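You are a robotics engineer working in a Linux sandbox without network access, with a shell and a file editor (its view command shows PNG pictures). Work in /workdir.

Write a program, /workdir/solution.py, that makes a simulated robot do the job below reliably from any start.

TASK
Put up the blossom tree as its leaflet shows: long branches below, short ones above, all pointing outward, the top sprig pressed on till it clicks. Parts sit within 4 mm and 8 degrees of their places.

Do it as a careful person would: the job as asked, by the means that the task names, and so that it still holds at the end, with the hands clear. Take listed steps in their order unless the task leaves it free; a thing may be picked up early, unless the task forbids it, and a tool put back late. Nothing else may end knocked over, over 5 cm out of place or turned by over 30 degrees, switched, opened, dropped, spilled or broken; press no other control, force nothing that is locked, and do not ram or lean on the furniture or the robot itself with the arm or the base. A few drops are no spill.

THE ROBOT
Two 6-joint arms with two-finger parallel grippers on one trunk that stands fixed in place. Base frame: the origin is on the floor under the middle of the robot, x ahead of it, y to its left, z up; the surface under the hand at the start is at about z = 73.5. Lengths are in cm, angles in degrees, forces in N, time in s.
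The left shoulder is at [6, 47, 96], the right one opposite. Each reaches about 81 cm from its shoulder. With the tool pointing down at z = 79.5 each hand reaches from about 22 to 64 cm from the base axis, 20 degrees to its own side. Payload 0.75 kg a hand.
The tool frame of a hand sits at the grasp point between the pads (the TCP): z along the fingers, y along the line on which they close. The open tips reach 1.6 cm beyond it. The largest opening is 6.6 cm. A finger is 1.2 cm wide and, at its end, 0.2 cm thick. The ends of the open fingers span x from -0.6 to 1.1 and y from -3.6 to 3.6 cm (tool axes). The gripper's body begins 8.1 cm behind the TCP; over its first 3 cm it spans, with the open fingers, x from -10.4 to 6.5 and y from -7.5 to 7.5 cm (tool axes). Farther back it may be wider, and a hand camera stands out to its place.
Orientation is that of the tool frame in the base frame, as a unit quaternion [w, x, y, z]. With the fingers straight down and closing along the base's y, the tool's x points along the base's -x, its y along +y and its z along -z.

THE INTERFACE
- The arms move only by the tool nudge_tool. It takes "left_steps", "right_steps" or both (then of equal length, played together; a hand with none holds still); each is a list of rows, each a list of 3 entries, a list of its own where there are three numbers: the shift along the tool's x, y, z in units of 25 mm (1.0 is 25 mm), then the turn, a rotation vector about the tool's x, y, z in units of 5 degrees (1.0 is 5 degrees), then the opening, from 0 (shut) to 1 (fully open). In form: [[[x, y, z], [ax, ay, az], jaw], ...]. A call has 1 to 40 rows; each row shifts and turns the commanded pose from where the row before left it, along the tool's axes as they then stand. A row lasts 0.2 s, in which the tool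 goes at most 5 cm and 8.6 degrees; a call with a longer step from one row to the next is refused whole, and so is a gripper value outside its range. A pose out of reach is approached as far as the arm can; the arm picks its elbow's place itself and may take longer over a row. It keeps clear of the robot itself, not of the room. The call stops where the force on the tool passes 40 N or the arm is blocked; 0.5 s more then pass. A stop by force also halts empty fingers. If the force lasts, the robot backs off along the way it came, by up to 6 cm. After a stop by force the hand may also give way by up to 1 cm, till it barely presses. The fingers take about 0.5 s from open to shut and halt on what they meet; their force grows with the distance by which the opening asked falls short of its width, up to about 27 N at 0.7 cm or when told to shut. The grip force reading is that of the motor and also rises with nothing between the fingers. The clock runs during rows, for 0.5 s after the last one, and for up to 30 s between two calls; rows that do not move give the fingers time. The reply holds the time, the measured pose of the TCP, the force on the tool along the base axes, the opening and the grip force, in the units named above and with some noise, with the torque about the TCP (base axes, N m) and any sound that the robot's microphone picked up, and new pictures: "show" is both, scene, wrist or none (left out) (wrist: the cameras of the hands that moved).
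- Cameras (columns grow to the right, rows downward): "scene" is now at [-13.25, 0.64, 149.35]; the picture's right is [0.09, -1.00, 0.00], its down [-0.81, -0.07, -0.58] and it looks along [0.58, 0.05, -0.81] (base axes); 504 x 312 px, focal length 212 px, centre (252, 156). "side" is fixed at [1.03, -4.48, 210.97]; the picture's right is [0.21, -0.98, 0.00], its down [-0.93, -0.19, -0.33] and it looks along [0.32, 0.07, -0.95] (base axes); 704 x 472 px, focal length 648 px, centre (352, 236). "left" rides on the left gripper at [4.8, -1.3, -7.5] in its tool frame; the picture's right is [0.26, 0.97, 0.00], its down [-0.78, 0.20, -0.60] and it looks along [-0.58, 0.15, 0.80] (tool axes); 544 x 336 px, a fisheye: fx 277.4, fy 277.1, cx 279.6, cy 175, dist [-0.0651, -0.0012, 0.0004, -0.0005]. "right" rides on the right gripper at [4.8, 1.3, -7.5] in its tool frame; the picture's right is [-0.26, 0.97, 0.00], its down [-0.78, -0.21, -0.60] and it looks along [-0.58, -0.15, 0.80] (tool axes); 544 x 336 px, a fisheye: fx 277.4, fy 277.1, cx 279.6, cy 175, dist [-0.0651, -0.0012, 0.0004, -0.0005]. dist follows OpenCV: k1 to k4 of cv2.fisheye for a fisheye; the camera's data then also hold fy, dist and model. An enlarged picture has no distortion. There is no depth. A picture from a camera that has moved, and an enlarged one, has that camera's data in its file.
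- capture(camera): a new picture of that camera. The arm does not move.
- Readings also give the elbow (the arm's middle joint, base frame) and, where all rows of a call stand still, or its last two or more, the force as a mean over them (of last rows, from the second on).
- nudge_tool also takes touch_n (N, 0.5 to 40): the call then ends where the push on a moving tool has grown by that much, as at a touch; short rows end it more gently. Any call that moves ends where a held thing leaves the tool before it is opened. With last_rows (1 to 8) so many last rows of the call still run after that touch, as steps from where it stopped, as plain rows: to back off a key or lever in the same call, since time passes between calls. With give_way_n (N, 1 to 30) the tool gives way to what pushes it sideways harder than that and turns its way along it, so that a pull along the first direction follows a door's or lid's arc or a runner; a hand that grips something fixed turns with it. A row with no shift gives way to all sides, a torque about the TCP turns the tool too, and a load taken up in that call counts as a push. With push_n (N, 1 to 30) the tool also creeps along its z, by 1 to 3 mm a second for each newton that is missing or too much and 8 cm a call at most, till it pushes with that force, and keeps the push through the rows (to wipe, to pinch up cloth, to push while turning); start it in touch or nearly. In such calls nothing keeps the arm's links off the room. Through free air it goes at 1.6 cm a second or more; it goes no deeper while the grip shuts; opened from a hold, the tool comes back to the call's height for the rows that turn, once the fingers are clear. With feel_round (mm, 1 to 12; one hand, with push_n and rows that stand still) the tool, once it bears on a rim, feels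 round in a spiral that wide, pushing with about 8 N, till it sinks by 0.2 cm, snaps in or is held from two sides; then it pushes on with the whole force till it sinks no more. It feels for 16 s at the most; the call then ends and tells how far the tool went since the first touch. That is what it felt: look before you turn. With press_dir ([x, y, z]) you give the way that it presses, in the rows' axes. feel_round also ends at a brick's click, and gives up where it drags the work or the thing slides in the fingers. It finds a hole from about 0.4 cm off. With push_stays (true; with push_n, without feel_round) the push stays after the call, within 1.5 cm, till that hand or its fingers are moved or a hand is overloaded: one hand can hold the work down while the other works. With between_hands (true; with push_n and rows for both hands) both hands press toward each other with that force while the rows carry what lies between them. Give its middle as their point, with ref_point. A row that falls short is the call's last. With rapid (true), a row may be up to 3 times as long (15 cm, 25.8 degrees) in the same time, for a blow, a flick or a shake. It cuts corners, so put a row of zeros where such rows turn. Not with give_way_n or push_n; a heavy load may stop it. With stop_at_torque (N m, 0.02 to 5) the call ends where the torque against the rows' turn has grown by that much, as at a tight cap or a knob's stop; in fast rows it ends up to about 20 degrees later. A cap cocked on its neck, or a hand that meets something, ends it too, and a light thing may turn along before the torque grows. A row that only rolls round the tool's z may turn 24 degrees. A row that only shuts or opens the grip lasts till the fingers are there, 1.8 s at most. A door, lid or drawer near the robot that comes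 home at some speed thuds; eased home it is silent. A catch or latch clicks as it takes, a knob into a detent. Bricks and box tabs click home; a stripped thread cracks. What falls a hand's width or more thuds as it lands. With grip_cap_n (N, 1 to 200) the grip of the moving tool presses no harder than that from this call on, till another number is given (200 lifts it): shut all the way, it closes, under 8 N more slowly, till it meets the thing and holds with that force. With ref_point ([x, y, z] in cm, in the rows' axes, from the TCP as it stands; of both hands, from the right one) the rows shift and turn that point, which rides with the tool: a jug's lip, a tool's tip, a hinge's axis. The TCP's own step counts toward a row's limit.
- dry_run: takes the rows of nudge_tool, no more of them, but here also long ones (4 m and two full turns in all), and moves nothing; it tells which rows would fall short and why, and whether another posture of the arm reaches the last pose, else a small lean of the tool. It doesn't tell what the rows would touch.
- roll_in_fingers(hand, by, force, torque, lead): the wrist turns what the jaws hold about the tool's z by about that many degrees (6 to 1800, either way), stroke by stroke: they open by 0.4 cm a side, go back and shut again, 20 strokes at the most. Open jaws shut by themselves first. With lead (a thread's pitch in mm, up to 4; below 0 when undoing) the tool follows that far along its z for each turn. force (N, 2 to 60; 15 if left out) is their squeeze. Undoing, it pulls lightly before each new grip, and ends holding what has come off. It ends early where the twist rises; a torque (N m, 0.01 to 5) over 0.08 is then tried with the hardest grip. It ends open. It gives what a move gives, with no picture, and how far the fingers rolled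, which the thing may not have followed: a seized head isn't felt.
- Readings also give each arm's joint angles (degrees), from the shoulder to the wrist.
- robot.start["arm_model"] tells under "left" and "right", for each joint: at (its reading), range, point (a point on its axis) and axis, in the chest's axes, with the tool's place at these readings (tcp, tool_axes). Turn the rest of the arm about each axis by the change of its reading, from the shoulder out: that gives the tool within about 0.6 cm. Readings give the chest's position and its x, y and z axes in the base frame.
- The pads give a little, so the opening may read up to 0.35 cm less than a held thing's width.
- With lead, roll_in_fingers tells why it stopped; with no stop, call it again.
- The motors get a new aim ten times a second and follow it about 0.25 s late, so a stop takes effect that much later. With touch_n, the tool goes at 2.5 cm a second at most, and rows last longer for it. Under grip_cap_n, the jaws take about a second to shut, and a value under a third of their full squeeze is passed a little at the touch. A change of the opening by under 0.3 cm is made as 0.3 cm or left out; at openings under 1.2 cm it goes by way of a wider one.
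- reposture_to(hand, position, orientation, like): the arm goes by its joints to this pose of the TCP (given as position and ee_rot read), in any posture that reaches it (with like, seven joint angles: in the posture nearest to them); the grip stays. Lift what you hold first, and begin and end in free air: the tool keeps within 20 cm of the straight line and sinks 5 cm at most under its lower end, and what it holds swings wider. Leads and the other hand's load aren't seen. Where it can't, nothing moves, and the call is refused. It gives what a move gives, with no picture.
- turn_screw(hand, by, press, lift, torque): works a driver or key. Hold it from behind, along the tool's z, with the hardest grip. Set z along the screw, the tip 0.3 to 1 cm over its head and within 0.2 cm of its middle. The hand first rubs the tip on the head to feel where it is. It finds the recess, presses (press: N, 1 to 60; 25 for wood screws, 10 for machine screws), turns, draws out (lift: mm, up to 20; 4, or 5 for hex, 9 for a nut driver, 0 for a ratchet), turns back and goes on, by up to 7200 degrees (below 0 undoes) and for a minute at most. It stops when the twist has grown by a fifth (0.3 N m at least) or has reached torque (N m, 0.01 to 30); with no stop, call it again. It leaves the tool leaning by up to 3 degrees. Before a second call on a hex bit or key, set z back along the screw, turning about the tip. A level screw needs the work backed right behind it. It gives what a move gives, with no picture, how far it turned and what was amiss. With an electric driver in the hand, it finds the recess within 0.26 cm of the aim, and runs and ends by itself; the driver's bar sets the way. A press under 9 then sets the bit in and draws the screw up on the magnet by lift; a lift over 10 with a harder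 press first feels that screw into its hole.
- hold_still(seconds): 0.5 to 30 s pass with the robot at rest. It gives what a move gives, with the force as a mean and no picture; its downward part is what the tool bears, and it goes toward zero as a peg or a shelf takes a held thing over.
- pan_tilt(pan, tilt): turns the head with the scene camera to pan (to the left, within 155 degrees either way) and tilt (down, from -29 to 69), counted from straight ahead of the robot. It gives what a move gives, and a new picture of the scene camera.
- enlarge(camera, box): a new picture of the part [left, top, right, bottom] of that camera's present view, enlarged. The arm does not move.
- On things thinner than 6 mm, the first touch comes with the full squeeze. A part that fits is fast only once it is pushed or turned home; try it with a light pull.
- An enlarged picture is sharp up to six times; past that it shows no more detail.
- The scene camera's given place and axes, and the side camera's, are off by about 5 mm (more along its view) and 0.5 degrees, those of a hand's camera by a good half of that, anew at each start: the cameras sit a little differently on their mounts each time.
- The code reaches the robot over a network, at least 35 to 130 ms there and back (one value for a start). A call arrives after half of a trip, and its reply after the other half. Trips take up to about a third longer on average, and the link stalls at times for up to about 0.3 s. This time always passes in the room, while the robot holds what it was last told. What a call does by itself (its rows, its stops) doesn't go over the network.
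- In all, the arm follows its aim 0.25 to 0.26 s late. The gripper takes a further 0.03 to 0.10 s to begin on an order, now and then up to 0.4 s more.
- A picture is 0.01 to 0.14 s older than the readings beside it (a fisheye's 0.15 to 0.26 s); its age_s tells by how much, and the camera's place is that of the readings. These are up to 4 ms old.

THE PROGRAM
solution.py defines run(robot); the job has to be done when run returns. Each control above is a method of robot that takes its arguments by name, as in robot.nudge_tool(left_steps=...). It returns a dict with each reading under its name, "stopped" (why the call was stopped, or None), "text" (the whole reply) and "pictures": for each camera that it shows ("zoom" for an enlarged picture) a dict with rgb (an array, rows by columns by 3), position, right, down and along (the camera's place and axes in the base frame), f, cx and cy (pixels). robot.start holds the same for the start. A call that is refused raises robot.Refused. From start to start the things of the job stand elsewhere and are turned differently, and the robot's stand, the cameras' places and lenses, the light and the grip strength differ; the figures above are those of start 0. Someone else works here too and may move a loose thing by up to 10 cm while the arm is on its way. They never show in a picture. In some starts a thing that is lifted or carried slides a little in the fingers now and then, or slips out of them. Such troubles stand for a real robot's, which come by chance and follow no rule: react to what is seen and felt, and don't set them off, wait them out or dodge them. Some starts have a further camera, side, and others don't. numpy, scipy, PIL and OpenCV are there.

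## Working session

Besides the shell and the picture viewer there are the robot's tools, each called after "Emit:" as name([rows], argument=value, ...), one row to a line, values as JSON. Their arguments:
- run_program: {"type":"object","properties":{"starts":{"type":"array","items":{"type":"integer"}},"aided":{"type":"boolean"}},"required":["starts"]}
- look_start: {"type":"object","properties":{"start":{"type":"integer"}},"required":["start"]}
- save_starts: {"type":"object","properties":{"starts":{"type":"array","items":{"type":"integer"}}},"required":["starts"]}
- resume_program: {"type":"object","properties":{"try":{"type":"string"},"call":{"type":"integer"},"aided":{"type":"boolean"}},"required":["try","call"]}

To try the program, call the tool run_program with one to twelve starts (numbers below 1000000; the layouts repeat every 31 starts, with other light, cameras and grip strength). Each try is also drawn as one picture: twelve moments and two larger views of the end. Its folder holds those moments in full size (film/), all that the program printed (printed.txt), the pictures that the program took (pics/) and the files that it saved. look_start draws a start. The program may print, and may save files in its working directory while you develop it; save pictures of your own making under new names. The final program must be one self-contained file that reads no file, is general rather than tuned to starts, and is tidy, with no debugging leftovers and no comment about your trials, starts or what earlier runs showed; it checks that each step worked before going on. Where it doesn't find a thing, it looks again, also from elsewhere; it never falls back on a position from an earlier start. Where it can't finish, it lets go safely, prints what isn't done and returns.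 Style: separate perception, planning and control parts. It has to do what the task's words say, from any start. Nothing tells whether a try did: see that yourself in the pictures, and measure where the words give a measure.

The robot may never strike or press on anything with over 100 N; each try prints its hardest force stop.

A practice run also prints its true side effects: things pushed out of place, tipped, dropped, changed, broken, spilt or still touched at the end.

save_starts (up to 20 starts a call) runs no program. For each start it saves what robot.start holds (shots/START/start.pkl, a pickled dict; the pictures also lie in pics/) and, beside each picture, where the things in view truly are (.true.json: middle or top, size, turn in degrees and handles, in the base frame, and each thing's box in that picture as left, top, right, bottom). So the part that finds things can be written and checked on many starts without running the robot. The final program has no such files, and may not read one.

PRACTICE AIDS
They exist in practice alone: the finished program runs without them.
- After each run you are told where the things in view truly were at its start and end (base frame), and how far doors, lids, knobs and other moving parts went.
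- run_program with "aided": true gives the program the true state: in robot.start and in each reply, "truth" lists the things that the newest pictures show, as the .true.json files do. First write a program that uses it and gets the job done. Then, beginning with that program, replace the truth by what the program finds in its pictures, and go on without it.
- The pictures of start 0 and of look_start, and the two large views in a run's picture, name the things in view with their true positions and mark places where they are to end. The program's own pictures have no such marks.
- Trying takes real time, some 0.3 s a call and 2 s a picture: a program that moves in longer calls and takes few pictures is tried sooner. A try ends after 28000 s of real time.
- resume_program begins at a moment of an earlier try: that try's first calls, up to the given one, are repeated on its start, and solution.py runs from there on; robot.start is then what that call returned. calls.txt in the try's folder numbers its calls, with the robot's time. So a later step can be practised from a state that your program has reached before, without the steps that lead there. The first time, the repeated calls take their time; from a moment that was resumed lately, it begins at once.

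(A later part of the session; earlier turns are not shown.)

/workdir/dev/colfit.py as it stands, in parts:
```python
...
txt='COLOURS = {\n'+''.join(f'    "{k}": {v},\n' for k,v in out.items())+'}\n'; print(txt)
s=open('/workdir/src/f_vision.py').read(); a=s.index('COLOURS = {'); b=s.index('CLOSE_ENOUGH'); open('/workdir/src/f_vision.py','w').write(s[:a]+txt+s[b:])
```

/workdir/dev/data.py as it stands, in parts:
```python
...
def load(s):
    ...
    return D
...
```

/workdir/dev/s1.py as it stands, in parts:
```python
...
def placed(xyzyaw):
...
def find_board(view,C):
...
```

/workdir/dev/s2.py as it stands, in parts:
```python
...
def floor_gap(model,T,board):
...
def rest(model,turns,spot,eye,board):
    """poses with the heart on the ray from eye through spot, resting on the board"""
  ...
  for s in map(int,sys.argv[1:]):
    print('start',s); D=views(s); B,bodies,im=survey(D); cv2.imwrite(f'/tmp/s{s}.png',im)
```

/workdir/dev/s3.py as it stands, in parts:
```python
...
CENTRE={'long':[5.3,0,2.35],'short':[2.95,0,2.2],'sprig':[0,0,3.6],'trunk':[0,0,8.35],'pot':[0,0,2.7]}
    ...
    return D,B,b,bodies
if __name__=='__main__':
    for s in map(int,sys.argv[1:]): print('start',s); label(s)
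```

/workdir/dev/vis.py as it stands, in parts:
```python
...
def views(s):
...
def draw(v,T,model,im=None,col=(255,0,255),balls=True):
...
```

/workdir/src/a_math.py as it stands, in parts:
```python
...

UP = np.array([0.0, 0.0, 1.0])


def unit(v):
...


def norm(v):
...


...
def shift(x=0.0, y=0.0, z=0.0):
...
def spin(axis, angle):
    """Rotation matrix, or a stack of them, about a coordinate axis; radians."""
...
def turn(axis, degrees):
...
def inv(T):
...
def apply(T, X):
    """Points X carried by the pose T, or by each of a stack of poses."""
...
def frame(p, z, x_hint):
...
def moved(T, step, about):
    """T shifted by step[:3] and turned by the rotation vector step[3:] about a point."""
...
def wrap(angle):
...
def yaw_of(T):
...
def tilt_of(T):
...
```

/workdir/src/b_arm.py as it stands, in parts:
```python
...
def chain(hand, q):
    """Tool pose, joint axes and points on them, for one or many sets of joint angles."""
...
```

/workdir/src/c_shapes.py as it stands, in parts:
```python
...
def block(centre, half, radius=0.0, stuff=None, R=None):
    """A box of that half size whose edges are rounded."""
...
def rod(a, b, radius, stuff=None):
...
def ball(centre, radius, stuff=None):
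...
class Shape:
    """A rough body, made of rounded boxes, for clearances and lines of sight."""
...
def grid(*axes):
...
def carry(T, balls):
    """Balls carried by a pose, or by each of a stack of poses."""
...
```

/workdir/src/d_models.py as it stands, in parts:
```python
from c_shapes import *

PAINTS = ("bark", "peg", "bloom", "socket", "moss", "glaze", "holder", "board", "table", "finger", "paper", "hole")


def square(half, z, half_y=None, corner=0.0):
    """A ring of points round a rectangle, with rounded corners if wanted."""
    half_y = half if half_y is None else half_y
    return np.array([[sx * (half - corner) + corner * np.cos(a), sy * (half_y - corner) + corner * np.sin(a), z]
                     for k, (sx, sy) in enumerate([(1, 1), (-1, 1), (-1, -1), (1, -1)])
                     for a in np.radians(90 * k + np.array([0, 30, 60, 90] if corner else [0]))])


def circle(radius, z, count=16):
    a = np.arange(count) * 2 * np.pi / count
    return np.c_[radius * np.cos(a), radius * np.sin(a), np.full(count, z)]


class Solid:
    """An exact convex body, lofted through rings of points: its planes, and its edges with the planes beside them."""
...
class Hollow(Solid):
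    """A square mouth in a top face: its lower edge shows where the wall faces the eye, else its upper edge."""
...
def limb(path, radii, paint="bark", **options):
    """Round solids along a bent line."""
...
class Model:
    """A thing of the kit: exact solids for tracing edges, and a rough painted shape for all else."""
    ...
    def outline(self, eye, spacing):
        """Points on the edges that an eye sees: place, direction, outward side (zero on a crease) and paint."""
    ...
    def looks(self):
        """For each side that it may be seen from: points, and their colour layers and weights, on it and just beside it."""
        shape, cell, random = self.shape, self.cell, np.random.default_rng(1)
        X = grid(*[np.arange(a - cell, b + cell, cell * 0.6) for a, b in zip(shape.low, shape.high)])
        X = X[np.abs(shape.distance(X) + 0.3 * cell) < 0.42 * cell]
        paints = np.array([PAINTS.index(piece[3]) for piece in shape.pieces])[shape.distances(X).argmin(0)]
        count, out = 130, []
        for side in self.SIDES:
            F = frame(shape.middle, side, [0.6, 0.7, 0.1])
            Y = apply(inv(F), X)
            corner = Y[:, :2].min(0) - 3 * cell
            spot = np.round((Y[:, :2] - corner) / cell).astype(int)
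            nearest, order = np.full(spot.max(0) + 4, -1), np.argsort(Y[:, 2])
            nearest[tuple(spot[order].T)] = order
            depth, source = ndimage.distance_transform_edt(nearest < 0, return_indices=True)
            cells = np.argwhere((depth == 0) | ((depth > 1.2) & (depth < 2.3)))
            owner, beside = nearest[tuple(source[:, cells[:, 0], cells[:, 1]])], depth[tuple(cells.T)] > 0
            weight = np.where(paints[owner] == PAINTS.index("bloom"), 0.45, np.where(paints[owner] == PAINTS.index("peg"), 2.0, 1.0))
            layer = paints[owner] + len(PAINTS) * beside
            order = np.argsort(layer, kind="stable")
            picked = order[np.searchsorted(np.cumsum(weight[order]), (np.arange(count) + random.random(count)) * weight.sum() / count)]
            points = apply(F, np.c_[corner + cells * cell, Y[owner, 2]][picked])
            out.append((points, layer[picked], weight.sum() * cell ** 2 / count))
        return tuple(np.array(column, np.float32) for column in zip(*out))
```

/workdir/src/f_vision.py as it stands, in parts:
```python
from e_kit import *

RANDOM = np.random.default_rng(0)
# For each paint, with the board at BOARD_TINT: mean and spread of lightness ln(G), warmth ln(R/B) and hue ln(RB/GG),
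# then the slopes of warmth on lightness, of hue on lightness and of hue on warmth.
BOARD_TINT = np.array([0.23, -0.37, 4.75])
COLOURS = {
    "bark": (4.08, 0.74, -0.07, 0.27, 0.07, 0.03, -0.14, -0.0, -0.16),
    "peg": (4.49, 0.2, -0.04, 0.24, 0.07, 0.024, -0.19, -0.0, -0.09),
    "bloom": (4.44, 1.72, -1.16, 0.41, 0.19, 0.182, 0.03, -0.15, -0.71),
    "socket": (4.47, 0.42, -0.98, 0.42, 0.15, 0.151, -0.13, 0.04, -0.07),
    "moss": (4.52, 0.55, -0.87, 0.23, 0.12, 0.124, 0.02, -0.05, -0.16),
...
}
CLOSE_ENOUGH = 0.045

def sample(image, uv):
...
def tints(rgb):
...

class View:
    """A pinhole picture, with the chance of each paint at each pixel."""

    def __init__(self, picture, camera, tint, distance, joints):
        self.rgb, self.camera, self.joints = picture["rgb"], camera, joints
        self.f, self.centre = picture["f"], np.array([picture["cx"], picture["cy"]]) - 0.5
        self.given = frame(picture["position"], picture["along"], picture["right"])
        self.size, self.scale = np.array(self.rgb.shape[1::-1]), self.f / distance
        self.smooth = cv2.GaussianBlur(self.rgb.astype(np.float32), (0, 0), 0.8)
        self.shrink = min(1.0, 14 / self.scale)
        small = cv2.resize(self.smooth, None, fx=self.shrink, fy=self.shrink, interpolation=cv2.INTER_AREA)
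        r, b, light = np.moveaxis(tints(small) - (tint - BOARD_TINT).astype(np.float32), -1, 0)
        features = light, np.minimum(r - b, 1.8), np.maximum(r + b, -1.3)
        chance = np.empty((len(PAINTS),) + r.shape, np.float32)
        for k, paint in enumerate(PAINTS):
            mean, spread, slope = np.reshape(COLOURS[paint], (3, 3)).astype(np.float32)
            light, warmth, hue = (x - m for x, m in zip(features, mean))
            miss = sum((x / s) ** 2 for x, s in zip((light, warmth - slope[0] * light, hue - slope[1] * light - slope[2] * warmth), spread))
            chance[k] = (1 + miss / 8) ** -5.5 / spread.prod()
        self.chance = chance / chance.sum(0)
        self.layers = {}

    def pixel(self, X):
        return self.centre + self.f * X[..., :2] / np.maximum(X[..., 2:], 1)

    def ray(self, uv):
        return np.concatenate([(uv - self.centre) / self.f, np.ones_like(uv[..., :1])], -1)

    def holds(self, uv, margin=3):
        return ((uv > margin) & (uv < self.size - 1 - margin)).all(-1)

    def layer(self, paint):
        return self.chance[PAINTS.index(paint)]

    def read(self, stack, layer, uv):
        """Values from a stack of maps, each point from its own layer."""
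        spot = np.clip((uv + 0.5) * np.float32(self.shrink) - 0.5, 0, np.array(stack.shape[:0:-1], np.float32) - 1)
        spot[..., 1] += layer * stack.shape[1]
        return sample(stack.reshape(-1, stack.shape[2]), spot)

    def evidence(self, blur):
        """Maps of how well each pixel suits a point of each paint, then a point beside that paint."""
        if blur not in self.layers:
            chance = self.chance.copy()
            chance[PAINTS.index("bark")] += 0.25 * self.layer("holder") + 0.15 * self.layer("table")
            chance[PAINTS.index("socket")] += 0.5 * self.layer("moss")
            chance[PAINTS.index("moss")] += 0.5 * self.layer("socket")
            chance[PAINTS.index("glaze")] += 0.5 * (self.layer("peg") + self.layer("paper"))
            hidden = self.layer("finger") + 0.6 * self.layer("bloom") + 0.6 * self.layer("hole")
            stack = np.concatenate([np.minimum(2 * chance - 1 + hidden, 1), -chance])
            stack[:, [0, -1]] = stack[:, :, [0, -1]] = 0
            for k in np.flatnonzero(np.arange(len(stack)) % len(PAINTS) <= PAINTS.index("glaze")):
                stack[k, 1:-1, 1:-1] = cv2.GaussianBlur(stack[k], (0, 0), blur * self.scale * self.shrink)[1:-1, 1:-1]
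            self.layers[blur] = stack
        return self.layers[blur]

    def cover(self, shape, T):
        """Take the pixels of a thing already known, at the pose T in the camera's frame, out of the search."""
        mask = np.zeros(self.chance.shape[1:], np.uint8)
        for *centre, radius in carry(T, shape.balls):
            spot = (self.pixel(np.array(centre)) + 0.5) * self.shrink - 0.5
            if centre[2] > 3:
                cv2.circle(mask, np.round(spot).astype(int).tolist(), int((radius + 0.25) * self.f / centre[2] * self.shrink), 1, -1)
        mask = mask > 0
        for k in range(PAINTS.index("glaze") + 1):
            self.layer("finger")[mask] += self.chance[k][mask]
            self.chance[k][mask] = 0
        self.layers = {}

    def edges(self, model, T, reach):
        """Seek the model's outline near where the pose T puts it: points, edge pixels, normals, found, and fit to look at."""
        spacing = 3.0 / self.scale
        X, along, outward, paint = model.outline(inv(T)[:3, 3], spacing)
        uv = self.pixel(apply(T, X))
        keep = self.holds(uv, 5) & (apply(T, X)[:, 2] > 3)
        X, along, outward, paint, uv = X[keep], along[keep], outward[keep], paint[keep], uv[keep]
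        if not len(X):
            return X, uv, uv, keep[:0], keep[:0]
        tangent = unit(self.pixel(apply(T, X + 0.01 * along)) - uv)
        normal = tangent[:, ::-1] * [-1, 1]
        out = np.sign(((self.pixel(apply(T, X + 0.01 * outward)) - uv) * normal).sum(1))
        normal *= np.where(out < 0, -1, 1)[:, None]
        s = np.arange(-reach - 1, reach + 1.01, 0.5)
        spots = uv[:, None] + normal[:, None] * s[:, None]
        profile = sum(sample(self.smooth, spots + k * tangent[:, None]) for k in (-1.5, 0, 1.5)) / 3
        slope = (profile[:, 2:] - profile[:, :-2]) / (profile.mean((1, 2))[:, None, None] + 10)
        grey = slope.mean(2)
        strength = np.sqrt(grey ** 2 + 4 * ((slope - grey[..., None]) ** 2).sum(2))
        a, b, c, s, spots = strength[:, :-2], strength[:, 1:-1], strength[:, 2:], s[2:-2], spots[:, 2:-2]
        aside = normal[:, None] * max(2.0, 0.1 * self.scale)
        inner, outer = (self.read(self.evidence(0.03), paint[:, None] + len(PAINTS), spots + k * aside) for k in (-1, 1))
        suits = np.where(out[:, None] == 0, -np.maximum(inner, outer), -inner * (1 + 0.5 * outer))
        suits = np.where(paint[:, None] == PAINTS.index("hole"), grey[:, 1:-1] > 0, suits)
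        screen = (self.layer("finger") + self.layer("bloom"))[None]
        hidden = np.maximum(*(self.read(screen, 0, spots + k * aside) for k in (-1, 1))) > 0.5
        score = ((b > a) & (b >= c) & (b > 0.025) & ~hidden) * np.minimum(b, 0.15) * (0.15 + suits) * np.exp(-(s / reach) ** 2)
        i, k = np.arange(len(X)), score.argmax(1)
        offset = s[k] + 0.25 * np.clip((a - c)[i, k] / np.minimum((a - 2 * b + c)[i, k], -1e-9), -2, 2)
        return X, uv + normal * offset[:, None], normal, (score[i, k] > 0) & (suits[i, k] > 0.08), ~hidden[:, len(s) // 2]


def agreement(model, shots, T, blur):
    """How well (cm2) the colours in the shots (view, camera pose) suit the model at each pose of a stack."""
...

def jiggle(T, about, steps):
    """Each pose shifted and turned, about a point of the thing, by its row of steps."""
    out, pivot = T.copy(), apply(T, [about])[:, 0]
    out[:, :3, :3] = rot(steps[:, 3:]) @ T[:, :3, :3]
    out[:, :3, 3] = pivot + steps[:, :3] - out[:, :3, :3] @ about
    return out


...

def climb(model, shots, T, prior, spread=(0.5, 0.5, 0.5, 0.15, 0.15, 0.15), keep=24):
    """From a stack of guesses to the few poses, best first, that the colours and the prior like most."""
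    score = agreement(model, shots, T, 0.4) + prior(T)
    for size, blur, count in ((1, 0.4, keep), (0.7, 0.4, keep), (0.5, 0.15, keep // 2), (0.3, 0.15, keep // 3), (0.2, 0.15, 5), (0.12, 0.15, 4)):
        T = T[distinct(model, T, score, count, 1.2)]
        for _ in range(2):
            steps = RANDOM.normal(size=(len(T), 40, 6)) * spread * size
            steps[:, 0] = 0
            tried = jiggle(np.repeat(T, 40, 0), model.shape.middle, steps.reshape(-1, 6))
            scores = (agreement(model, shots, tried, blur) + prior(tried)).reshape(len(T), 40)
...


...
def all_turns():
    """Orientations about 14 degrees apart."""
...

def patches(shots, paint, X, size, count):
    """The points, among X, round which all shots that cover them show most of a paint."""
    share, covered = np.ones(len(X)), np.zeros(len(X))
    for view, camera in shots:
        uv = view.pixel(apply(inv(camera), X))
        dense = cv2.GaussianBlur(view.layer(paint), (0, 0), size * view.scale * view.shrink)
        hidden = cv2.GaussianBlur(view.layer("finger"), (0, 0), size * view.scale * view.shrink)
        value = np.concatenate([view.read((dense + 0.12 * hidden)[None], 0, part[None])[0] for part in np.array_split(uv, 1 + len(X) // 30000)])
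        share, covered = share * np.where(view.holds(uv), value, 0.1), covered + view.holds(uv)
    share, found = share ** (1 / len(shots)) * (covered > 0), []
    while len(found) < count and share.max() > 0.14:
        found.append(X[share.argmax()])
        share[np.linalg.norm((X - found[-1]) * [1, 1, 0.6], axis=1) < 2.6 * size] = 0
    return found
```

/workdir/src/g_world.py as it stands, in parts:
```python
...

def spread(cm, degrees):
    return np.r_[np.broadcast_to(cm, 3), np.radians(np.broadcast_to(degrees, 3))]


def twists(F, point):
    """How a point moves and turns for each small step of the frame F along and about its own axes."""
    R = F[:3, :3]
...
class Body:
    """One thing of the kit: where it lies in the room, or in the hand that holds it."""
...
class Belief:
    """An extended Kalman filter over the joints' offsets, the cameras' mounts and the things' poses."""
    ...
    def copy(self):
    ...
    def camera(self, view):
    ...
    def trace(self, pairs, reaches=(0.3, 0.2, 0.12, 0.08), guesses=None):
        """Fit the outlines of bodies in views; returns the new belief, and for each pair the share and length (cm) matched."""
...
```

```bash
cd /workdir; cp src/e_kit.py dev/e_kit_param.py; cat > src/e_kit.py <<'E'
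from d_models import *

TABLE_TOP, BOARD_TOP, BOARD_HALF = 73.5, 74.4, (31.0, 27.5)
TRUNK_PEG, BRANCH_PEG, TRUNK_TOP, PIN_TOP = 2.87, 2.0, 15.5, 16.7
MOSS_TOP = 4.97
SOCKETS = [turn(2, angle) @ shift(radius, 0, top) for angle, radius, top in
           [(45, 5, 8.3), (135, 5, 7.5), (225, 5, 8.5), (315, 5, 7.7), (0, 2.9, 12.7), (110, 2.9, 13.5), (-110, 2.9, 13.1)]]
BLOSSOMS = {
    "long": [(5.7, 0.4, 4.3, 1.0), (5.7, 0.0, 3.6, 1.2), (6.3, 0.8, 5.5, 1.1), (6.4, 0.5, 2.9, 1.1), (6.5, 0.1, 3.9, 1.7), (7.3, -1.3, 4.6, 1.2),
             (7.4, 1.2, 4.0, 1.3), (7.9, 2.2, 4.5, 0.8), (8.4, -0.2, 4.1, 1.2), (8.4, -2.1, 5.7, 0.8), (8.5, 1.2, 3.5, 0.6), (10.3, -0.5, 4.1, 0.8)],
    "short": [(3.6, -1.0, 3.5, 0.8), (3.7, 0.3, 4.5, 1.2), (3.9, 0.7, 5.6, 1.0), (4.2, -0.3, 3.5, 1.1), (4.4, 0.7, 3.5, 1.0), (4.8, -1.5, 4.2, 0.8),
              (5.3, -1.4, 3.8, 0.6), (6.1, 1.1, 3.6, 0.6)],
    "sprig": [(-1.6, 0.0, 5.2, 1.0), (-0.4, -0.3, 5.8, 0.8), (0.1, -0.4, 6.6, 0.7), (0.1, 0.5, 6.5, 0.6), (0.1, 0.2, 4.8, 1.1), (1.9, -0.1, 5.3, 0.9)]}


def blossoms(name):
    return [ball(b[:3], b[3], "bloom") for b in BLOSSOMS[name]]


def pot_model():
    solids = [Solid([square(5.85, 0), square(5.85, 5.39)], "glaze"), Hollow(5.4, 5.399, 5.39 - MOSS_TOP, "moss", shift(z=5.39)),
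              Hollow(0.945, 0.82, 0.14, "hole", shift(z=MOSS_TOP))]
    pieces = [block([0, 0, 2.6], [5.85, 5.85, 2.6], 0.1, "glaze"), block([0, 0, 4.9], [5.4, 5.4, 0.5], 0.1, "moss")]
    return Model("pot", solids, pieces, "moss", 0.5)


def trunk_model():
    solids = [Solid([square(0.595, 0), square(0.8, 0.42), square(0.8, TRUNK_PEG)], "peg"),
              Solid([circle(2.3, TRUNK_PEG, 20), circle(2.18, 3.07, 20)], "bark", joined=(1,)),
              Solid([circle(2.1, 3.1), circle(1.5, 4.7)], "bark", traced=False), Solid([circle(1.5, 4.7), circle(1.17, 12)], "bark", traced=False),
              Solid([circle(1.17, 12, 20), circle(1.045, TRUNK_TOP, 20)], "bark", joined=(0,)),
              Solid([circle(0.4, TRUNK_TOP), circle(0.4, 16.38), circle(0.285, PIN_TOP)], "peg", creases=False)]
    pieces = [block([0, 0, 1.45], [0.8, 0.8, 1.45], 0.15, "peg"), rod([0, 0, 4.4], [0, 0, 7], 1.5, "bark"), rod([0, 0, 7], [0, 0, 11], 1.3, "bark"),
              rod([0, 0, 11], [0, 0, 14.4], 1.1, "bark"), rod([0, 0, 15.5], [0, 0, 16.3], 0.4, "peg")]
    pieces += [block([0, 0, 14.9], [0.85, 0.85, 0.6], 0.45, "bark", spin(2, a)) for a in (0, np.pi / 4)]
    pieces += [rod([0, 0, 3.5], end, 0.55, "bark") for end in circle(1.8, 3.4, 8)]
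    for T in SOCKETS:
        root, elbow = np.r_[1.2 * unit(T[:2, 3]), T[2, 3] - 4.0], apply(T, [-0.2, 0, -2.8])
        solids += [Solid([square(0.728, -2.1), square(0.728, 0)], "socket", at=T), Hollow(0.533, 0.415, 0.12, "hole", T),
                   Solid([square(0.728, -2.5), square(0.728, -2.11)], "bark", traced=False, at=T)] + limb([root, elbow], [0.65, 0.55], traced=False)
        pieces += [block(apply(T, [0, 0, -1.1]), [0.73, 0.73, 1.1], 0.1, "socket", T[:3, :3]), rod(root, elbow, 0.62, "bark")]
    return Model("trunk", solids, pieces, "socket", 0.4)


def branch_model(name, bend, end):
    path = [[0.2, 0, 1.61], [bend, 0, 1.81], [end, 0, 2.6]]
    bevel = [(0, 0.295), (0.04, 0.155), (0.155, 0.04), (0.31, 0)]
    rings = bevel + [(2.2 - z, inset) for z, inset in bevel[::-1]]
    solids = [Solid([square(0.28, -BRANCH_PEG), square(0.402, 0.25 - BRANCH_PEG), square(0.402, 0)], "peg"),
              Solid([square(0.7 - inset, z, 0.311 - inset) for z, inset in rings], "bark", creases=False)] + limb(path, [0.536, 0.49, 0.39])
    pieces = [block([0, 0, -0.95], [0.4, 0.4, 1.05], 0.2, "peg"), block([0, 0, 1.1], [0.7, 0.7, 1.1], 0.3, "bark"),
              rod(path[0], path[1], 0.52, "bark"), rod(path[1], path[2], 0.45, "bark")]
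    return Model(name, solids, pieces + blossoms(name), "bloom")


def sprig_model():
    solids = [Solid([circle(1.047, 0, 24), circle(1.047, 2.2, 24), circle(0.42, 3.0, 24)], "bark")]
    pieces = [rod([0, 0, 1.05], [0, 0, 1.8], 1.05, "bark"), rod([0, 0, 2.6], [0, 0, 3.6], 0.4, "bark")]
    pieces += [rod(end * [-1, -1, 1], end, 0.4, "bark") for end in circle(0.65, 0.4, 8)[:4]]
    return Model("sprig", solids, pieces + blossoms("sprig"), "bloom")


def board_model():
    holders = ([(-25.6 + 9.2 * k, 14.5, 1.52, 2.2) for k in range(4)] + [(-24.7 + 8.5 * k, -15.5, 1.52, 2.2) for k in range(3)]
               + [(-23.55, 0, 2.27, 2.9)])
    solids = [Solid([square(1, z) * [*BOARD_HALF, 1] for z in (TABLE_TOP - BOARD_TOP, 0)], "board", creases=False)]
    solids += [Solid([square(half, 0), square(half, height)], "holder", at=shift(x, y)) for x, y, half, height in holders]
    pieces = [block([0, 0, -2], [*BOARD_HALF, 2], 0, "board")]
    pieces += [block([x, y, height / 2], [half, half, height / 2], 0, "holder") for x, y, half, height in holders]
    return Model("board", solids, pieces)


POT, TRUNK, SPRIG, BOARD = pot_model(), trunk_model(), sprig_model(), board_model()
LONG, SHORT = branch_model("long", 2.6, 5.0), branch_model("short", 1.48, 2.75)
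LEAFLET = Shape([block([14.6, 0, 13], [1.2, 22, 14.5], 0.5, R=spin(1, np.radians(15))), block([24, 0, 13], [7, 22, 14], 0.5)])
PLACES = [(LONG, T) for T in SOCKETS[:4]] + [(SHORT, T) for T in SOCKETS[4:]] + [(SPRIG, shift(z=TRUNK_TOP))]
TRUNK_SEAT = shift(z=MOSS_TOP - TRUNK_PEG)
E
python - <<'E'
s=open('/workdir/src/d_models.py').read()
a=s.index('def square'); b=s.index('def circle')
s=s[:a]+'''def square(half, z, corner=0.0):
    """A ring of points round a square, with rounded corners if wanted."""
    return np.array([[sx * (half - corner) + corner * np.cos(a), sy * (half - corner) + corner * np.sin(a), z]
                     for k, (sx, sy) in enumerate([(1, 1), (-1, 1), (-1, -1), (1, -1)])
                     for a in np.radians(90 * k + np.array([0, 30, 60, 90] if corner else [0]))])


'''+s[b:]
open('/workdir/src/d_models.py','w').write(s)
E
cat > dev/s6.py <<'E'
from s1 import *
from s2 import floor_gap,rest
from s3 import CENTRE
def seek(model,shots,spot,board,eye):
    T=rest(model,all_turns(),spot,eye,board)
    def prior(T):
        g=floor_gap(model,T,board); return -3*np.maximum(-g-.3,0)-1.0*np.maximum(g-.3,0)
    return climb(model,shots,T,prior)
def survey(D):
    S=D['S']; B=Belief(); Tb,_=find_board(S,S.given)
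    b=Body(BOARD); B.put(b,Tb,spread([1,1,.02],[.02,.02,1])); B,q=B.trace([(S,b)],reaches=(1,.6,.3,.2)); bodies=[b]
    Tb=B.value[b]; C=B.camera(S); shots=[(S,C)]; eye=C[:3,3]
    def field(z):
        X=apply(Tb,grid(np.arange(-36,20,.4),np.arange(-45,45,.4),[z-BOARD_TOP])); foot=apply(inv(Tb),eye+(X-eye)*(eye[2]-BOARD_TOP-0)/(eye[2]-z))
        return X
    t=time.time()
    spot=patches(shots,'moss',field(BOARD_TOP+5),3,1)[0]
    T=placed(grid(spot[0]+np.arange(-2,2.1,.5),spot[1]+np.arange(-2,2.1,.5),[BOARD_TOP],np.arange(-45,45,5)))
    T,sc=climb(POT,shots,T,lambda T:0,(.5,.5,0,0,0,.1),keep=15)
    p=Body(POT); B.put(p,T[0],spread([.5,.5,.03],[.1,.1,4])); B,q=B.trace([(S,p)],reaches=(.6,.3,.2)); bodies.append(p)
    # mask the leaflet's face
    face=S.pixel(apply(inv(C)@Tb,[[10.3,-21.5,0],[10.3,21.5,0],[17.5,21.5,27],[17.5,-21.5,27]]))
    m=np.zeros(S.chance.shape[1:],np.uint8); cv2.fillPoly(m,[face.round().astype(int)],1); m=m>0
    paper=cv2.GaussianBlur(S.layer('paper'),(0,0),2*S.scale)
    S.cover(POT.shape,inv(C)@B.value[p]); keep=S.chance.copy()
    S.chance[2:5,m]*=.5
    spots=patches(shots,'socket',field(BOARD_TOP+9),.7,7); print('  socket spots',len(spots))
    g=np.arange(-3,3.1,1); cands=[]
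    spot=np.median(spots,0)
    T0=rest(TRUNK,np.array([turn(2,a) for a in range(0,360,8)]),spot,eye,Tb); T1=rest(TRUNK,all_turns()[np.abs(all_turns()[:,2,2])<.6],spot,eye,Tb)
    T=np.concatenate([shift(x,y)@T0 for x,y in grid(g,g)]+[shift(x,y)@T1 for x,y in grid(g[1::2],g[1::2])])
    T,sc=climb(TRUNK,shots,T,lambda T:-3*np.abs(floor_gap(TRUNK,T,Tb)))
    k=Body(TRUNK); B.put(k,T[0],spread(.5,6)); B,q=B.trace([(S,k)],reaches=(.4,.3,.2)); bodies.append(k)
    tr=[x for x in D['truth'] if 'trunk' in x['name']][0]; Tk=B.value[k]
    print('  trunk',sc,q,apply(Tk,[0,0,8.35])-tr['centre'],round(yaw_of(Tk)),tr['yaw'],round(tilt_of(Tk)),tr['tilt'],round(time.time()-t,2)); t=time.time()
    S.chance[2,m]=0; S.layers={}
    cands=[]
    for spot in patches(shots,'bloom',field(BOARD_TOP+2),1.6,14):
        for m in (LONG,SHORT,SPRIG):
            T,sc=seek(m,shots,spot,Tb,eye); cands+=[(m,x) for x in T[:2]]
    left={LONG:4,SHORT:3,SPRIG:1}
    for n in range(8):
        sc=[agreement(m,shots,T[None],.15)[0] if left[m] else -9 for m,T in cands]; m,T=cands[int(np.argmax(sc))]; left[m]-=1
        x=Body(m); B.put(x,T,spread(.4,8)); B,q=B.trace([(S,x)],reaches=(.4,.3,.2)); bodies.append(x); T1=B.value[x]
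        tr=min([x for x in D['truth'] if 'branch' in x['name'] or 'sprig' in x['name']],key=lambda t:norm(apply(T1,CENTRE[m.name])-t['centre']))
        ok=m.name in tr['name'] and abs(tilt_of(T1)-tr['tilt'])<12 and abs(wrap(np.radians(yaw_of(T1)-tr['yaw'])))<.25
        print('  ','ok ' if ok else 'BAD',m.name,round(max(sc),1),q[0],round(norm(apply(T1,CENTRE[m.name])-tr['centre']),1),round(tilt_of(T)),round(tilt_of(T1)),round(yaw_of(T1)),'|',tr['name'],tr['tilt'],tr['yaw'])
        S.cover(m.shape,inv(C)@T1)
    print('  ',round(time.time()-t,1),'s')
    im=None
    for x in bodies[1:]: im=draw(S,inv(C)@B.value[x],x.model,im,balls=False)
    return B,bodies,im
if __name__=='__main__':
  for s in map(int,sys.argv[1:]):
    print('start',s); D=views(s); B,bodies,im=survey(D); cv2.imwrite(f'/tmp/s{s}.png',im)
E
dev/py dev/s6.py 13 19 10 17
```

```text
start 13
  socket spots 7
  trunk [26.87 22.87 15.25 14.43] [[  0.82 104.34]] [-0.47  0.38  0.17] -160 -159.0 0 0 1.23
   ok  long 12.3 [ 0.98 16.56] 0.7 22 29 -118 | long branch 28 -119.0
   ok  long 11.6 [ 0.89 20.31] 0.4 43 42 68 | long branch 42 69.0
   ok  long 11.2 [ 0.89 20.62] 0.7 87 80 124 | long branch 78 125.0
   ok  long 10.6 [ 0.87 22.49] 0.6 53 53 96 | long branch 55 97.0
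   ok  sprig 8.0 [ 0.95 12.18] 0.8 93 91 91 | top sprig 92 92.0
   ok  short 7.0 [ 0.81 17.49] 0.7 114 127 85 | short branch 127 86.0
   BAD short 6.1 [0.39 5.62] 1.2 51 51 -65 | short branch 1 -88.0
   BAD short 5.9 [0.37 6.56] 1.2 54 60 -58 | short branch 1 -88.0
   3.8 s
start 19
  socket spots 5
  trunk [19.44 17.77 16.73  6.57] [[ 0.45 46.13]] [-0.9  -0.71 -0.03] -154 -65.0 108 99 0.83
   ok  long 11.4 [ 0.81 20.86] 1.4 64 64 117 | long branch 58 116.0
   ok  long 10.7 [ 0.89 21.16] 0.8 56 57 43 | long branch 57 44.0
   BAD sprig 7.7 [0.82 9.7 ] 0.4 87 86 33 | top sprig 92 -148.0
   ok  short 6.1 [ 0.97 17.63] 0.6 85 88 129 | short branch 87 128.0
   ok  short 5.5 [ 0.7  15.87] 0.4 131 129 104 | short branch 127 108.0
   BAD long 4.6 [ 0.63 10.87] 0.4 36 33 92 | long branch 2 92.0
   ok  long 4.1 [ 0.67 15.57] 0.7 21 5 87 | long branch 2 92.0
   BAD short 3.6 [0.5  8.52] 1.6 52 60 -98 | short branch 125 -100.0
   3.8 s
start 10
  socket spots 7
  trunk [27.18 17.29  8.17  8.08] [[  0.86 120.66]] [-0.24  0.34  0.17] 86 86.0 0 0 0.65
   ok  long 11.1 [ 0.84 17.38] 0.5 25 28 -99 | long branch 28 -98.0
   ok  short 10.1 [ 0.88 17.05] 0.9 100 104 -161 | short branch 105 -160.0
   ok  short 8.5 [0.6  9.51] 0.6 125 127 3 | short branch 127 3.0
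   ok  long 8.5 [ 0.89 22.3 ] 0.6 67 54 -43 | long branch 53 -42.0
   BAD long 7.7 [ 0.64 11.8 ] 0.6 34 26 84 | long branch 2 90.0
   ok  sprig 7.5 [ 0.94 10.49] 0.9 93 93 -115 | top sprig 92 -116.0
   BAD long 6.9 [0.55 9.51] 0.3 39 26 84 | long branch 2 90.0
   BAD short 5.0 [0.62 7.87] 2.5 30 28 -36 | short branch 34 -17.0
   3.2 s
start 17
  socket spots 7
  trunk [32.83 19.96 19.67 14.79] [[ 0.8  94.13]] [-0.2  -0.66  0.12] -13 -13.0 0 0 0.72
   ok  long 12.8 [ 0.86 20.38] 1.1 46 42 77 | long branch 42 77.0
   ok  long 11.7 [ 0.89 17.47] 0.7 41 42 104 | long branch 42 103.0
   BAD long 9.9 [ 0.47 10.03] 1.9 89 85 167 | long branch 53 169.0
   ok  sprig 8.4 [ 0.94 11.  ] 1.0 94 91 -98 | top sprig 92 -99.0
   ok  short 8.2 [0.55 9.7 ] 1.2 122 122 -5 | short branch 127 -9.0
   BAD long 7.5 [ 0.71 13.59] 2.8 95 91 154 | short branch 87 147.0
   ok  short 4.9 [ 0.86 10.03] 0.7 84 88 -117 | short branch 89 -117.0
   BAD short 3.8 [0. 0.] 3.9 97 97 -122 | long branch 2 92.0
   3.5 s
```

```bash
cd /workdir; python - <<'E'
s=open('src/f_vision.py').read()
a=s.index('class View'); b=s.index('def jiggle')
new='''class View:
    """A pinhole picture, with the chance of each paint at each pixel."""

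    def __init__(self, picture, camera, tint, distance, joints, openings):
        self.camera, self.joints, self.openings = camera, joints, openings
        self.f, self.centre = picture["f"], np.array([picture["cx"], picture["cy"]]) - 0.5
        self.given = frame(picture["position"], picture["along"], picture["right"])
        self.size, self.scale = np.array(picture["rgb"].shape[1::-1]), self.f / distance
        self.smooth = cv2.GaussianBlur(picture["rgb"].astype(np.float32), (0, 0), 0.8)
        self.shrink = min(0.75, 14 / self.scale)
        small = cv2.resize(self.smooth, None, fx=self.shrink, fy=self.shrink, interpolation=cv2.INTER_AREA)
        r, b, light = np.moveaxis(tints(small) - (tint - BOARD_TINT).astype(np.float32), -1, 0)
        features = light, np.minimum(r - b, 1.8), cv2.GaussianBlur(np.maximum(r + b, -1.3), (0, 0), 0.5)
        chance = {}
        for paint, numbers in COLOURS.items():
            mean, sigma, slope = np.reshape(numbers, (3, 3)).astype(np.float32)
            light, warmth, hue = (x - m for x, m in zip(features, mean))
            miss = sum((x / s) ** 2 for x, s in zip((light, warmth - slope[0] * light, hue - slope[1] * light - slope[2] * warmth), sigma))
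            chance[paint] = (1 + miss / 8) ** -5.5 / sigma.prod()
        total = sum(chance.values())
        self.chance = np.array([(chance[paint] + sum(share * chance[twin] for twin, share in LOOK_ALIKES.get(paint, ()))) / total for paint in PAINTS])
        self.uncover()

    def pixel(self, X):
        return self.centre + self.f * X[..., :2] / np.maximum(X[..., 2:], 1)

    def holds(self, uv, margin=3):
        return ((uv > margin) & (uv < self.size - 1 - margin)).all(-1)

    def layer(self, paint):
        return self.chance[PAINTS.index(paint)]

    def blurred(self, image, cm):
        return cv2.GaussianBlur(image, (0, 0), cm * self.scale * self.shrink)

    def read(self, stack, layer, uv):
        """Values from a stack of maps, each point from its own layer."""
        spot = np.clip((uv + 0.5) * np.float32(self.shrink) - 0.5, 0, np.array(stack.shape[:0:-1], np.float32) - 1)
        spot[..., 1] += layer * stack.shape[1]
        return sample(stack.reshape(-1, stack.shape[2]), spot)

    def depth(self, things, camera, swell=0.0):
        """A rough map of the distance to the things (shape, pose)."""
        depth = np.full(self.chance.shape[1:], 999, np.float32)
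        balls = np.concatenate([np.zeros((0, 4))] + [carry(inv(camera) @ T, shape.balls) for shape, T in things])
        balls = balls[balls[:, 2] > balls[:, 3] + 3]
        balls = balls[np.argsort(-balls[:, 2])]
        spots = np.round((self.pixel(balls[:, :3]) + 0.5) * self.shrink - 0.5).astype(int)
        for spot, (_, _, z, radius) in zip(spots.tolist(), balls):
            cv2.circle(depth, spot, int((radius + swell) * self.f / z * self.shrink), z, -1)
        return depth

    def uncover(self):
        self.covered, self.maps = np.zeros(self.chance.shape[1:], bool), {}

    def cover(self, things, camera, nearer_than=900, swell=0.25):
        """Take the pixels of things already known out of the search."""
        self.covered, self.maps = self.covered | (self.depth(things, camera, swell) < nearer_than), {}

    def evidence(self, blur):
        """Maps of how well each pixel suits a point of each paint of the kit, then a point beside that paint."""
        if blur not in self.maps:
            hidden = self.layer("finger") + 0.6 * self.layer("bloom") + 0.6 * self.layer("hole")
            stack = np.concatenate([np.minimum(2 * self.chance[:KIT_PAINTS] - 1 + hidden, 1), -self.chance[:KIT_PAINTS]])
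            stack[PAINTS.index("peg")] += 0.7 * self.layer("holder")
            stack[:, self.covered] = 0
            for image in stack:
                image[...] = self.blurred(image, blur)
            stack[:, [0, -1]] = stack[:, :, [0, -1]] = 0
            self.maps[blur] = stack
        return self.maps[blur]

    def edges(self, model, T, reach, depth=None):
        """Seek the model's outline near where the pose T puts it: points, edge pixels, normals, found, and not hidden."""
        X, along, outward, paint = model.outline(inv(T)[:3, 3], EDGE_SPACING / self.scale)
        Y = apply(T, X)
        uv = self.pixel(Y)
        keep = self.holds(uv, 5) & (Y[:, 2] > 3)
        if depth is not None and keep.any():
            keep &= self.read(depth[None], 0, uv[None])[0] > Y[:, 2] - 0.3
        X, along, outward, paint, uv = X[keep], along[keep], outward[keep], paint[keep, None], uv[keep]
        if not len(X):
            return X, uv, uv, keep[:0], keep[:0]
        tangent = unit(self.pixel(apply(T, X + 0.01 * along)) - uv)
        normal = tangent[:, ::-1] * [-1, 1]
        out = np.sign(((self.pixel(apply(T, X + 0.01 * outward)) - uv) * normal).sum(1))
        normal *= np.where(out < 0, -1, 1)[:, None]
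        reach = round(max(2, reach * self.scale))
        s = np.arange(-reach - 1, reach + 1.01, 0.5)
        spots = uv[:, None] + normal[:, None] * s[:, None]
        profile = sum(sample(self.smooth, spots + k * tangent[:, None]) for k in (-1.5, 0, 1.5)) / 3
        slope = (profile[:, 2:] - profile[:, :-2]) / (profile.mean((1, 2))[:, None, None] + 10)
        grey = slope.mean(2)
        strength = np.sqrt(grey ** 2 + 4 * ((slope - grey[..., None]) ** 2).sum(2))
        a, b, c, s, spots = strength[:, :-2], strength[:, 1:-1], strength[:, 2:], s[2:-2], spots[:, 2:-2]
        beside = [spots + k * normal[:, None] * max(2.0, 0.1 * self.scale) for k in (-1, 1)]
        inner, outer = (self.read(self.chance, paint, at) for at in beside)
        suits = np.where(out[:, None] == 0, np.minimum(inner, outer), inner * (1 - 0.5 * outer))
        suits = np.where(paint == PAINTS.index("hole"), grey[:, 1:-1] > 0, suits)
        finger, bloom = (np.maximum(*(self.read(self.chance, PAINTS.index(name), at) for at in beside)) for name in ("finger", "bloom"))
        hidden = (finger > 0.5) & (inner < 0.5) | (bloom > 0.5)
        score = ((b > a) & (b >= c) & (b > 0.025) & ~hidden) * np.minimum(b, 0.15) * (0.15 + suits) * np.exp(-(s / reach) ** 2)
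        i, k = np.arange(len(X)), score.argmax(1)
        offset = s[k] + 0.25 * np.clip((a - c)[i, k] / np.minimum((a - 2 * b + c)[i, k], -1e-9), -2, 2)
        return X, uv + normal * offset[:, None], normal, (score[i, k] > 0) & (suits[i, k] > 0.08), ~hidden[:, len(s) // 2]


def edge_terms(view, camera, T, model, marks, reach):
    """Normal equations for the thing's pose from the edge points found; and the lengths (cm) matched and open to view."""
    X, edge, normal, found, open_ = marks
    Y = apply(inv(camera) @ T, X)
    miss = ((view.pixel(Y) - edge) * normal).sum(1) * Y[:, 2] / view.f
    slope = np.c_[normal, -(normal * Y[:, :2]).sum(1) / Y[:, 2]] @ camera[:3, :3].T
    J = np.c_[slope, np.cross((X - model.shape.middle) @ T[:3, :3].T, slope)]
    length, blur = EDGE_SPACING / view.scale, 1 / view.scale
    weight = found * length / (0.02 ** 2 + (0.3 * blur) ** 2) / (1 + (miss / max(0.4 * reach, 0.8 * blur)) ** 2) ** 2
    matched = found & open_ & (np.abs(miss) < max(CLOSE_ENOUGH, 0.8 * blur))
    return (J.T * weight) @ J, (J.T * weight) @ miss, length * np.array([matched.sum(), open_.sum()])


def snap(model, shots, T, depths, reaches=(0.45, 0.3, 0.2, 0.12, 0.08)):
    """Pull a pose onto the edges in the shots (view, camera pose); also gives the lengths matched and open to view."""
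    for reach in reaches:
        marks = [view.edges(model, inv(camera) @ T, reach, depth) for (view, camera), depth in zip(shots, depths)]
        for _ in range(2):
            H, g, lengths = map(sum, zip(*(edge_terms(view, camera, T, model, m, reach) for (view, camera), m in zip(shots, marks))))
            T = moved(T, -np.linalg.solve(H + np.diag(spread(0.25, 5) ** -2), g), apply(T, model.shape.middle))
    return T, lengths / len(shots)


def agreement(model, shots, T, blur):
    """How well (cm2) the colours in the shots suit the model at each pose of a stack."""
    points, layers, weights = model.looks
    total = np.zeros(len(T))
    for view, camera in shots:
        for first in range(0, len(T), 2000):
            M = (inv(camera) @ T[first:first + 2000]).astype(np.float32)
            toward = -(apply(M, [model.shape.middle]) @ M[:, :3, :3])[:, 0]
            side = (toward @ model.SIDES.T).argmax(1)
            X = points[side] @ np.swapaxes(M[:, :3, :3], 1, 2) + M[:, None, :3, 3]
            uv = view.centre.astype(np.float32) + np.float32(view.f) * X[..., :2] / np.maximum(X[..., 2:], 1)
            total[first:first + 2000] += view.read(view.evidence(blur), layers[side], uv).sum(1) * weights[side]
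    return total / len(shots)


'''
s=s[:a]+new+s[b:]
s=s.replace('CLOSE_ENOUGH = 0.045','''LOOK_ALIKES = {"bark": [("holder", 0.25), ("table", 0.15)], "socket": [("moss", 0.5)], "moss": [("socket", 0.5)], "glaze": [("peg", 0.5), ("paper", 0.5)],
               "peg": [("paper", 0.4)]}
CLOSE_ENOUGH, EDGE_SPACING = 0.045, 3.0''').replace('RANDOM = np.random.default_rng(0)\n','')
a=s.index('def patches')
s=s[:a]+'''def patches(shots, paint, X, size, count):
    """The points, among X, round which the shots show most of a paint."""
    share = np.ones(len(X))
    for view, camera in shots:
        uv = view.pixel(apply(inv(camera), X))
        dense = view.blurred(np.where(view.covered, np.float32(0.06), view.layer(paint) + 0.1 * view.layer("finger")), size)
        value = np.concatenate([view.read(dense[None], 0, part[None])[0] for part in np.array_split(uv, 1 + len(X) // 30000)])
        share *= np.where(view.holds(uv), value, 0.08)
    share, found = share ** (1 / len(shots)), []
    while len(found) < count and share.max() > 0.14:
        found.append(X[share.argmax()])
        share[np.linalg.norm((X - found[-1]) * [1, 1, 0.6], axis=1) < 2.4 * size] = 0
    return found
'''
s=s.replace('prior, spread=(0.5, 0.5, 0.5, 0.15, 0.15, 0.15), keep=24)','prior, stride=spread(0.5, 9), keep=24)').replace('* spread * size','* stride * size')
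open('src/f_vision.py','w').write(s)
s=open('src/d_models.py').read()
s=s.replace('"paper", "hole")\n','"paper", "hole")\nKIT_PAINTS = 6\n').replace('len(PAINTS) * beside','KIT_PAINTS * beside')
open('src/d_models.py','w').write(s)
s=open('src/a_math.py').read()
s=s.replace('UP = np.array([0.0, 0.0, 1.0])\n','UP = np.array([0.0, 0.0, 1.0])\nRANDOM = np.random.default_rng(0)\n')
s+='''

def spread(cm, degrees):
    """Six sizes: for the shifts along, and the turns about, the three axes."""
    return np.r_[np.broadcast_to(cm, 3), np.radians(np.broadcast_to(degrees, 3))]
'''
open('src/a_math.py','w').write(s)
s=open('src/h_motion.py').read().replace('RANDOM = np.random.default_rng(0)\n','').replace('from c_shapes import *','from e_kit import *'); open('src/h_motion.py','w').write(s)
E
cat > /tmp/t.py <<'E'
from data import *
from b_arm import *
np.set_printoptions(precision=2,suppress=True,linewidth=170)
def lever(hand,q):
    T,axes,pts=chain(hand,q); M=np.array([pts[2],pts[3],apply(T,[-1,0,-12])]); w=np.array([1.2,1,1])
    carried=np.array([[1,1,1],[1,1,1],[0,1,1],[0,0,1],[0,0,1],[0,0,1]])
    return -(np.cross(axes[:,None],M[None]-pts[:,None])[...,2]*w*carried).sum(1)/100
R=[]
for s in (13,19,4,10,12,16,17):
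    for h,n,a0,r0,a1,r1,t in load(s)['log']:
        if np.abs(a1-r1).max()<.06: R.append((s,h=='left',n,*(r1-r0),*(a1-r1),*lever(h,r1),*(a1-a0)))
R=np.array(R); print(len(R))
for j in range(6):
    d=np.degrees(R[:,3+j]); y=np.degrees(R[:,9+j]); g=R[:,15+j]
    for nm,k in (('big',np.abs(d)>3),('small',(np.abs(d)>.12)&(np.abs(d)<1.5)&(R[:,2]<3))):
        sg=np.sign(d); A=np.c_[np.ones_like(g),sg,g,g*sg if j in(1,2) else np.abs(g)*sg][k]; c=np.linalg.solve(A.T@A+np.diag([1e-3,1e-3,1e-4,1e-3]),A.T@y[k]); r=y[k]-A@c
        print(j+1,nm,k.sum(),c,r.std().round(2),'g range',g.min().round(2),g.max().round(2),'per start',np.array([r[R[k,0]==s].mean() for s in np.unique(R[k,0])]))
E
dev/py /tmp/t.py
```

```text
Traceback (most recent call last):
  File "/tmp/t.py", line 10, in <module>
    for h,n,a0,r0,a1,r1,t in load(s)['log']:
                             ~~~~~~~^^^^^^^
KeyError: 'log'
```

```bash
cd /workdir; sed -i "s/load(s)\['log'\]/load(s).get('log',[])/" /tmp/t.py; dev/py /tmp/t.py
```

```text
449
1 big 200 [-0.03  0.18  0.    0.  ] 0.21 g range -0.0 -0.0 per start [-0.    0.04 -0.03  0.01  0.01 -0.02]
1 small 102 [0.04 0.24 0.   0.  ] 0.11 g range -0.0 -0.0 per start [ 0.03 -0.05 -0.04 -0.01  0.04  0.01]
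2 big 191 [-0.16  0.16 -0.74  0.36] 0.37 g range 0.28 1.59 per start [ 0.05 -0.02  0.01 -0.06 -0.1   0.11]
2 small 64 [-0.1   0.18 -0.95  0.37] 0.26 g range 0.28 1.59 per start [-0.01  0.1   0.15  0.01 -0.08 -0.14]
3 big 188 [-0.11  0.29 -0.74  0.3 ] 0.45 g range 0.32 0.66 per start [-0.06  0.   -0.06  0.09  0.18 -0.15]
3 small 104 [ 0.56  0.75 -1.96 -0.88] 0.29 g range 0.32 0.66 per start [ 0.09  0.09 -0.08  0.17 -0.07 -0.11]
4 big 205 [ 0.05  0.08 -5.48  1.11] 0.23 g range -0.07 0.06 per start [-0.02 -0.02  0.    0.03  0.    0.  ]
4 small 176 [ 0.01  0.09 -5.92  0.62] 0.22 g range -0.07 0.06 per start [ 0.03  0.02  0.08 -0.04 -0.11  0.  ]
5 big 204 [-0.02  0.07 -2.7   0.35] 0.34 g range -0.07 0.07 per start [-0.01  0.05 -0.    0.03 -0.09 -0.01]
5 small 197 [-0.    0.08 -3.73  0.97] 0.23 g range -0.07 0.07 per start [-0.19  0.   -0.02  0.04  0.08  0.06]
6 big 222 [  0.06   0.29 -13.88  -5.51] 0.36 g range -0.01 0.01 per start [-0.03 -0.03 -0.04  0.01  0.11 -0.01]
6 small 105 [ 0.1   0.12 -1.24 -6.75] 0.29 g range -0.01 0.01 per start [-0.07 -0.05 -0.12  0.06  0.08  0.1 ]
```

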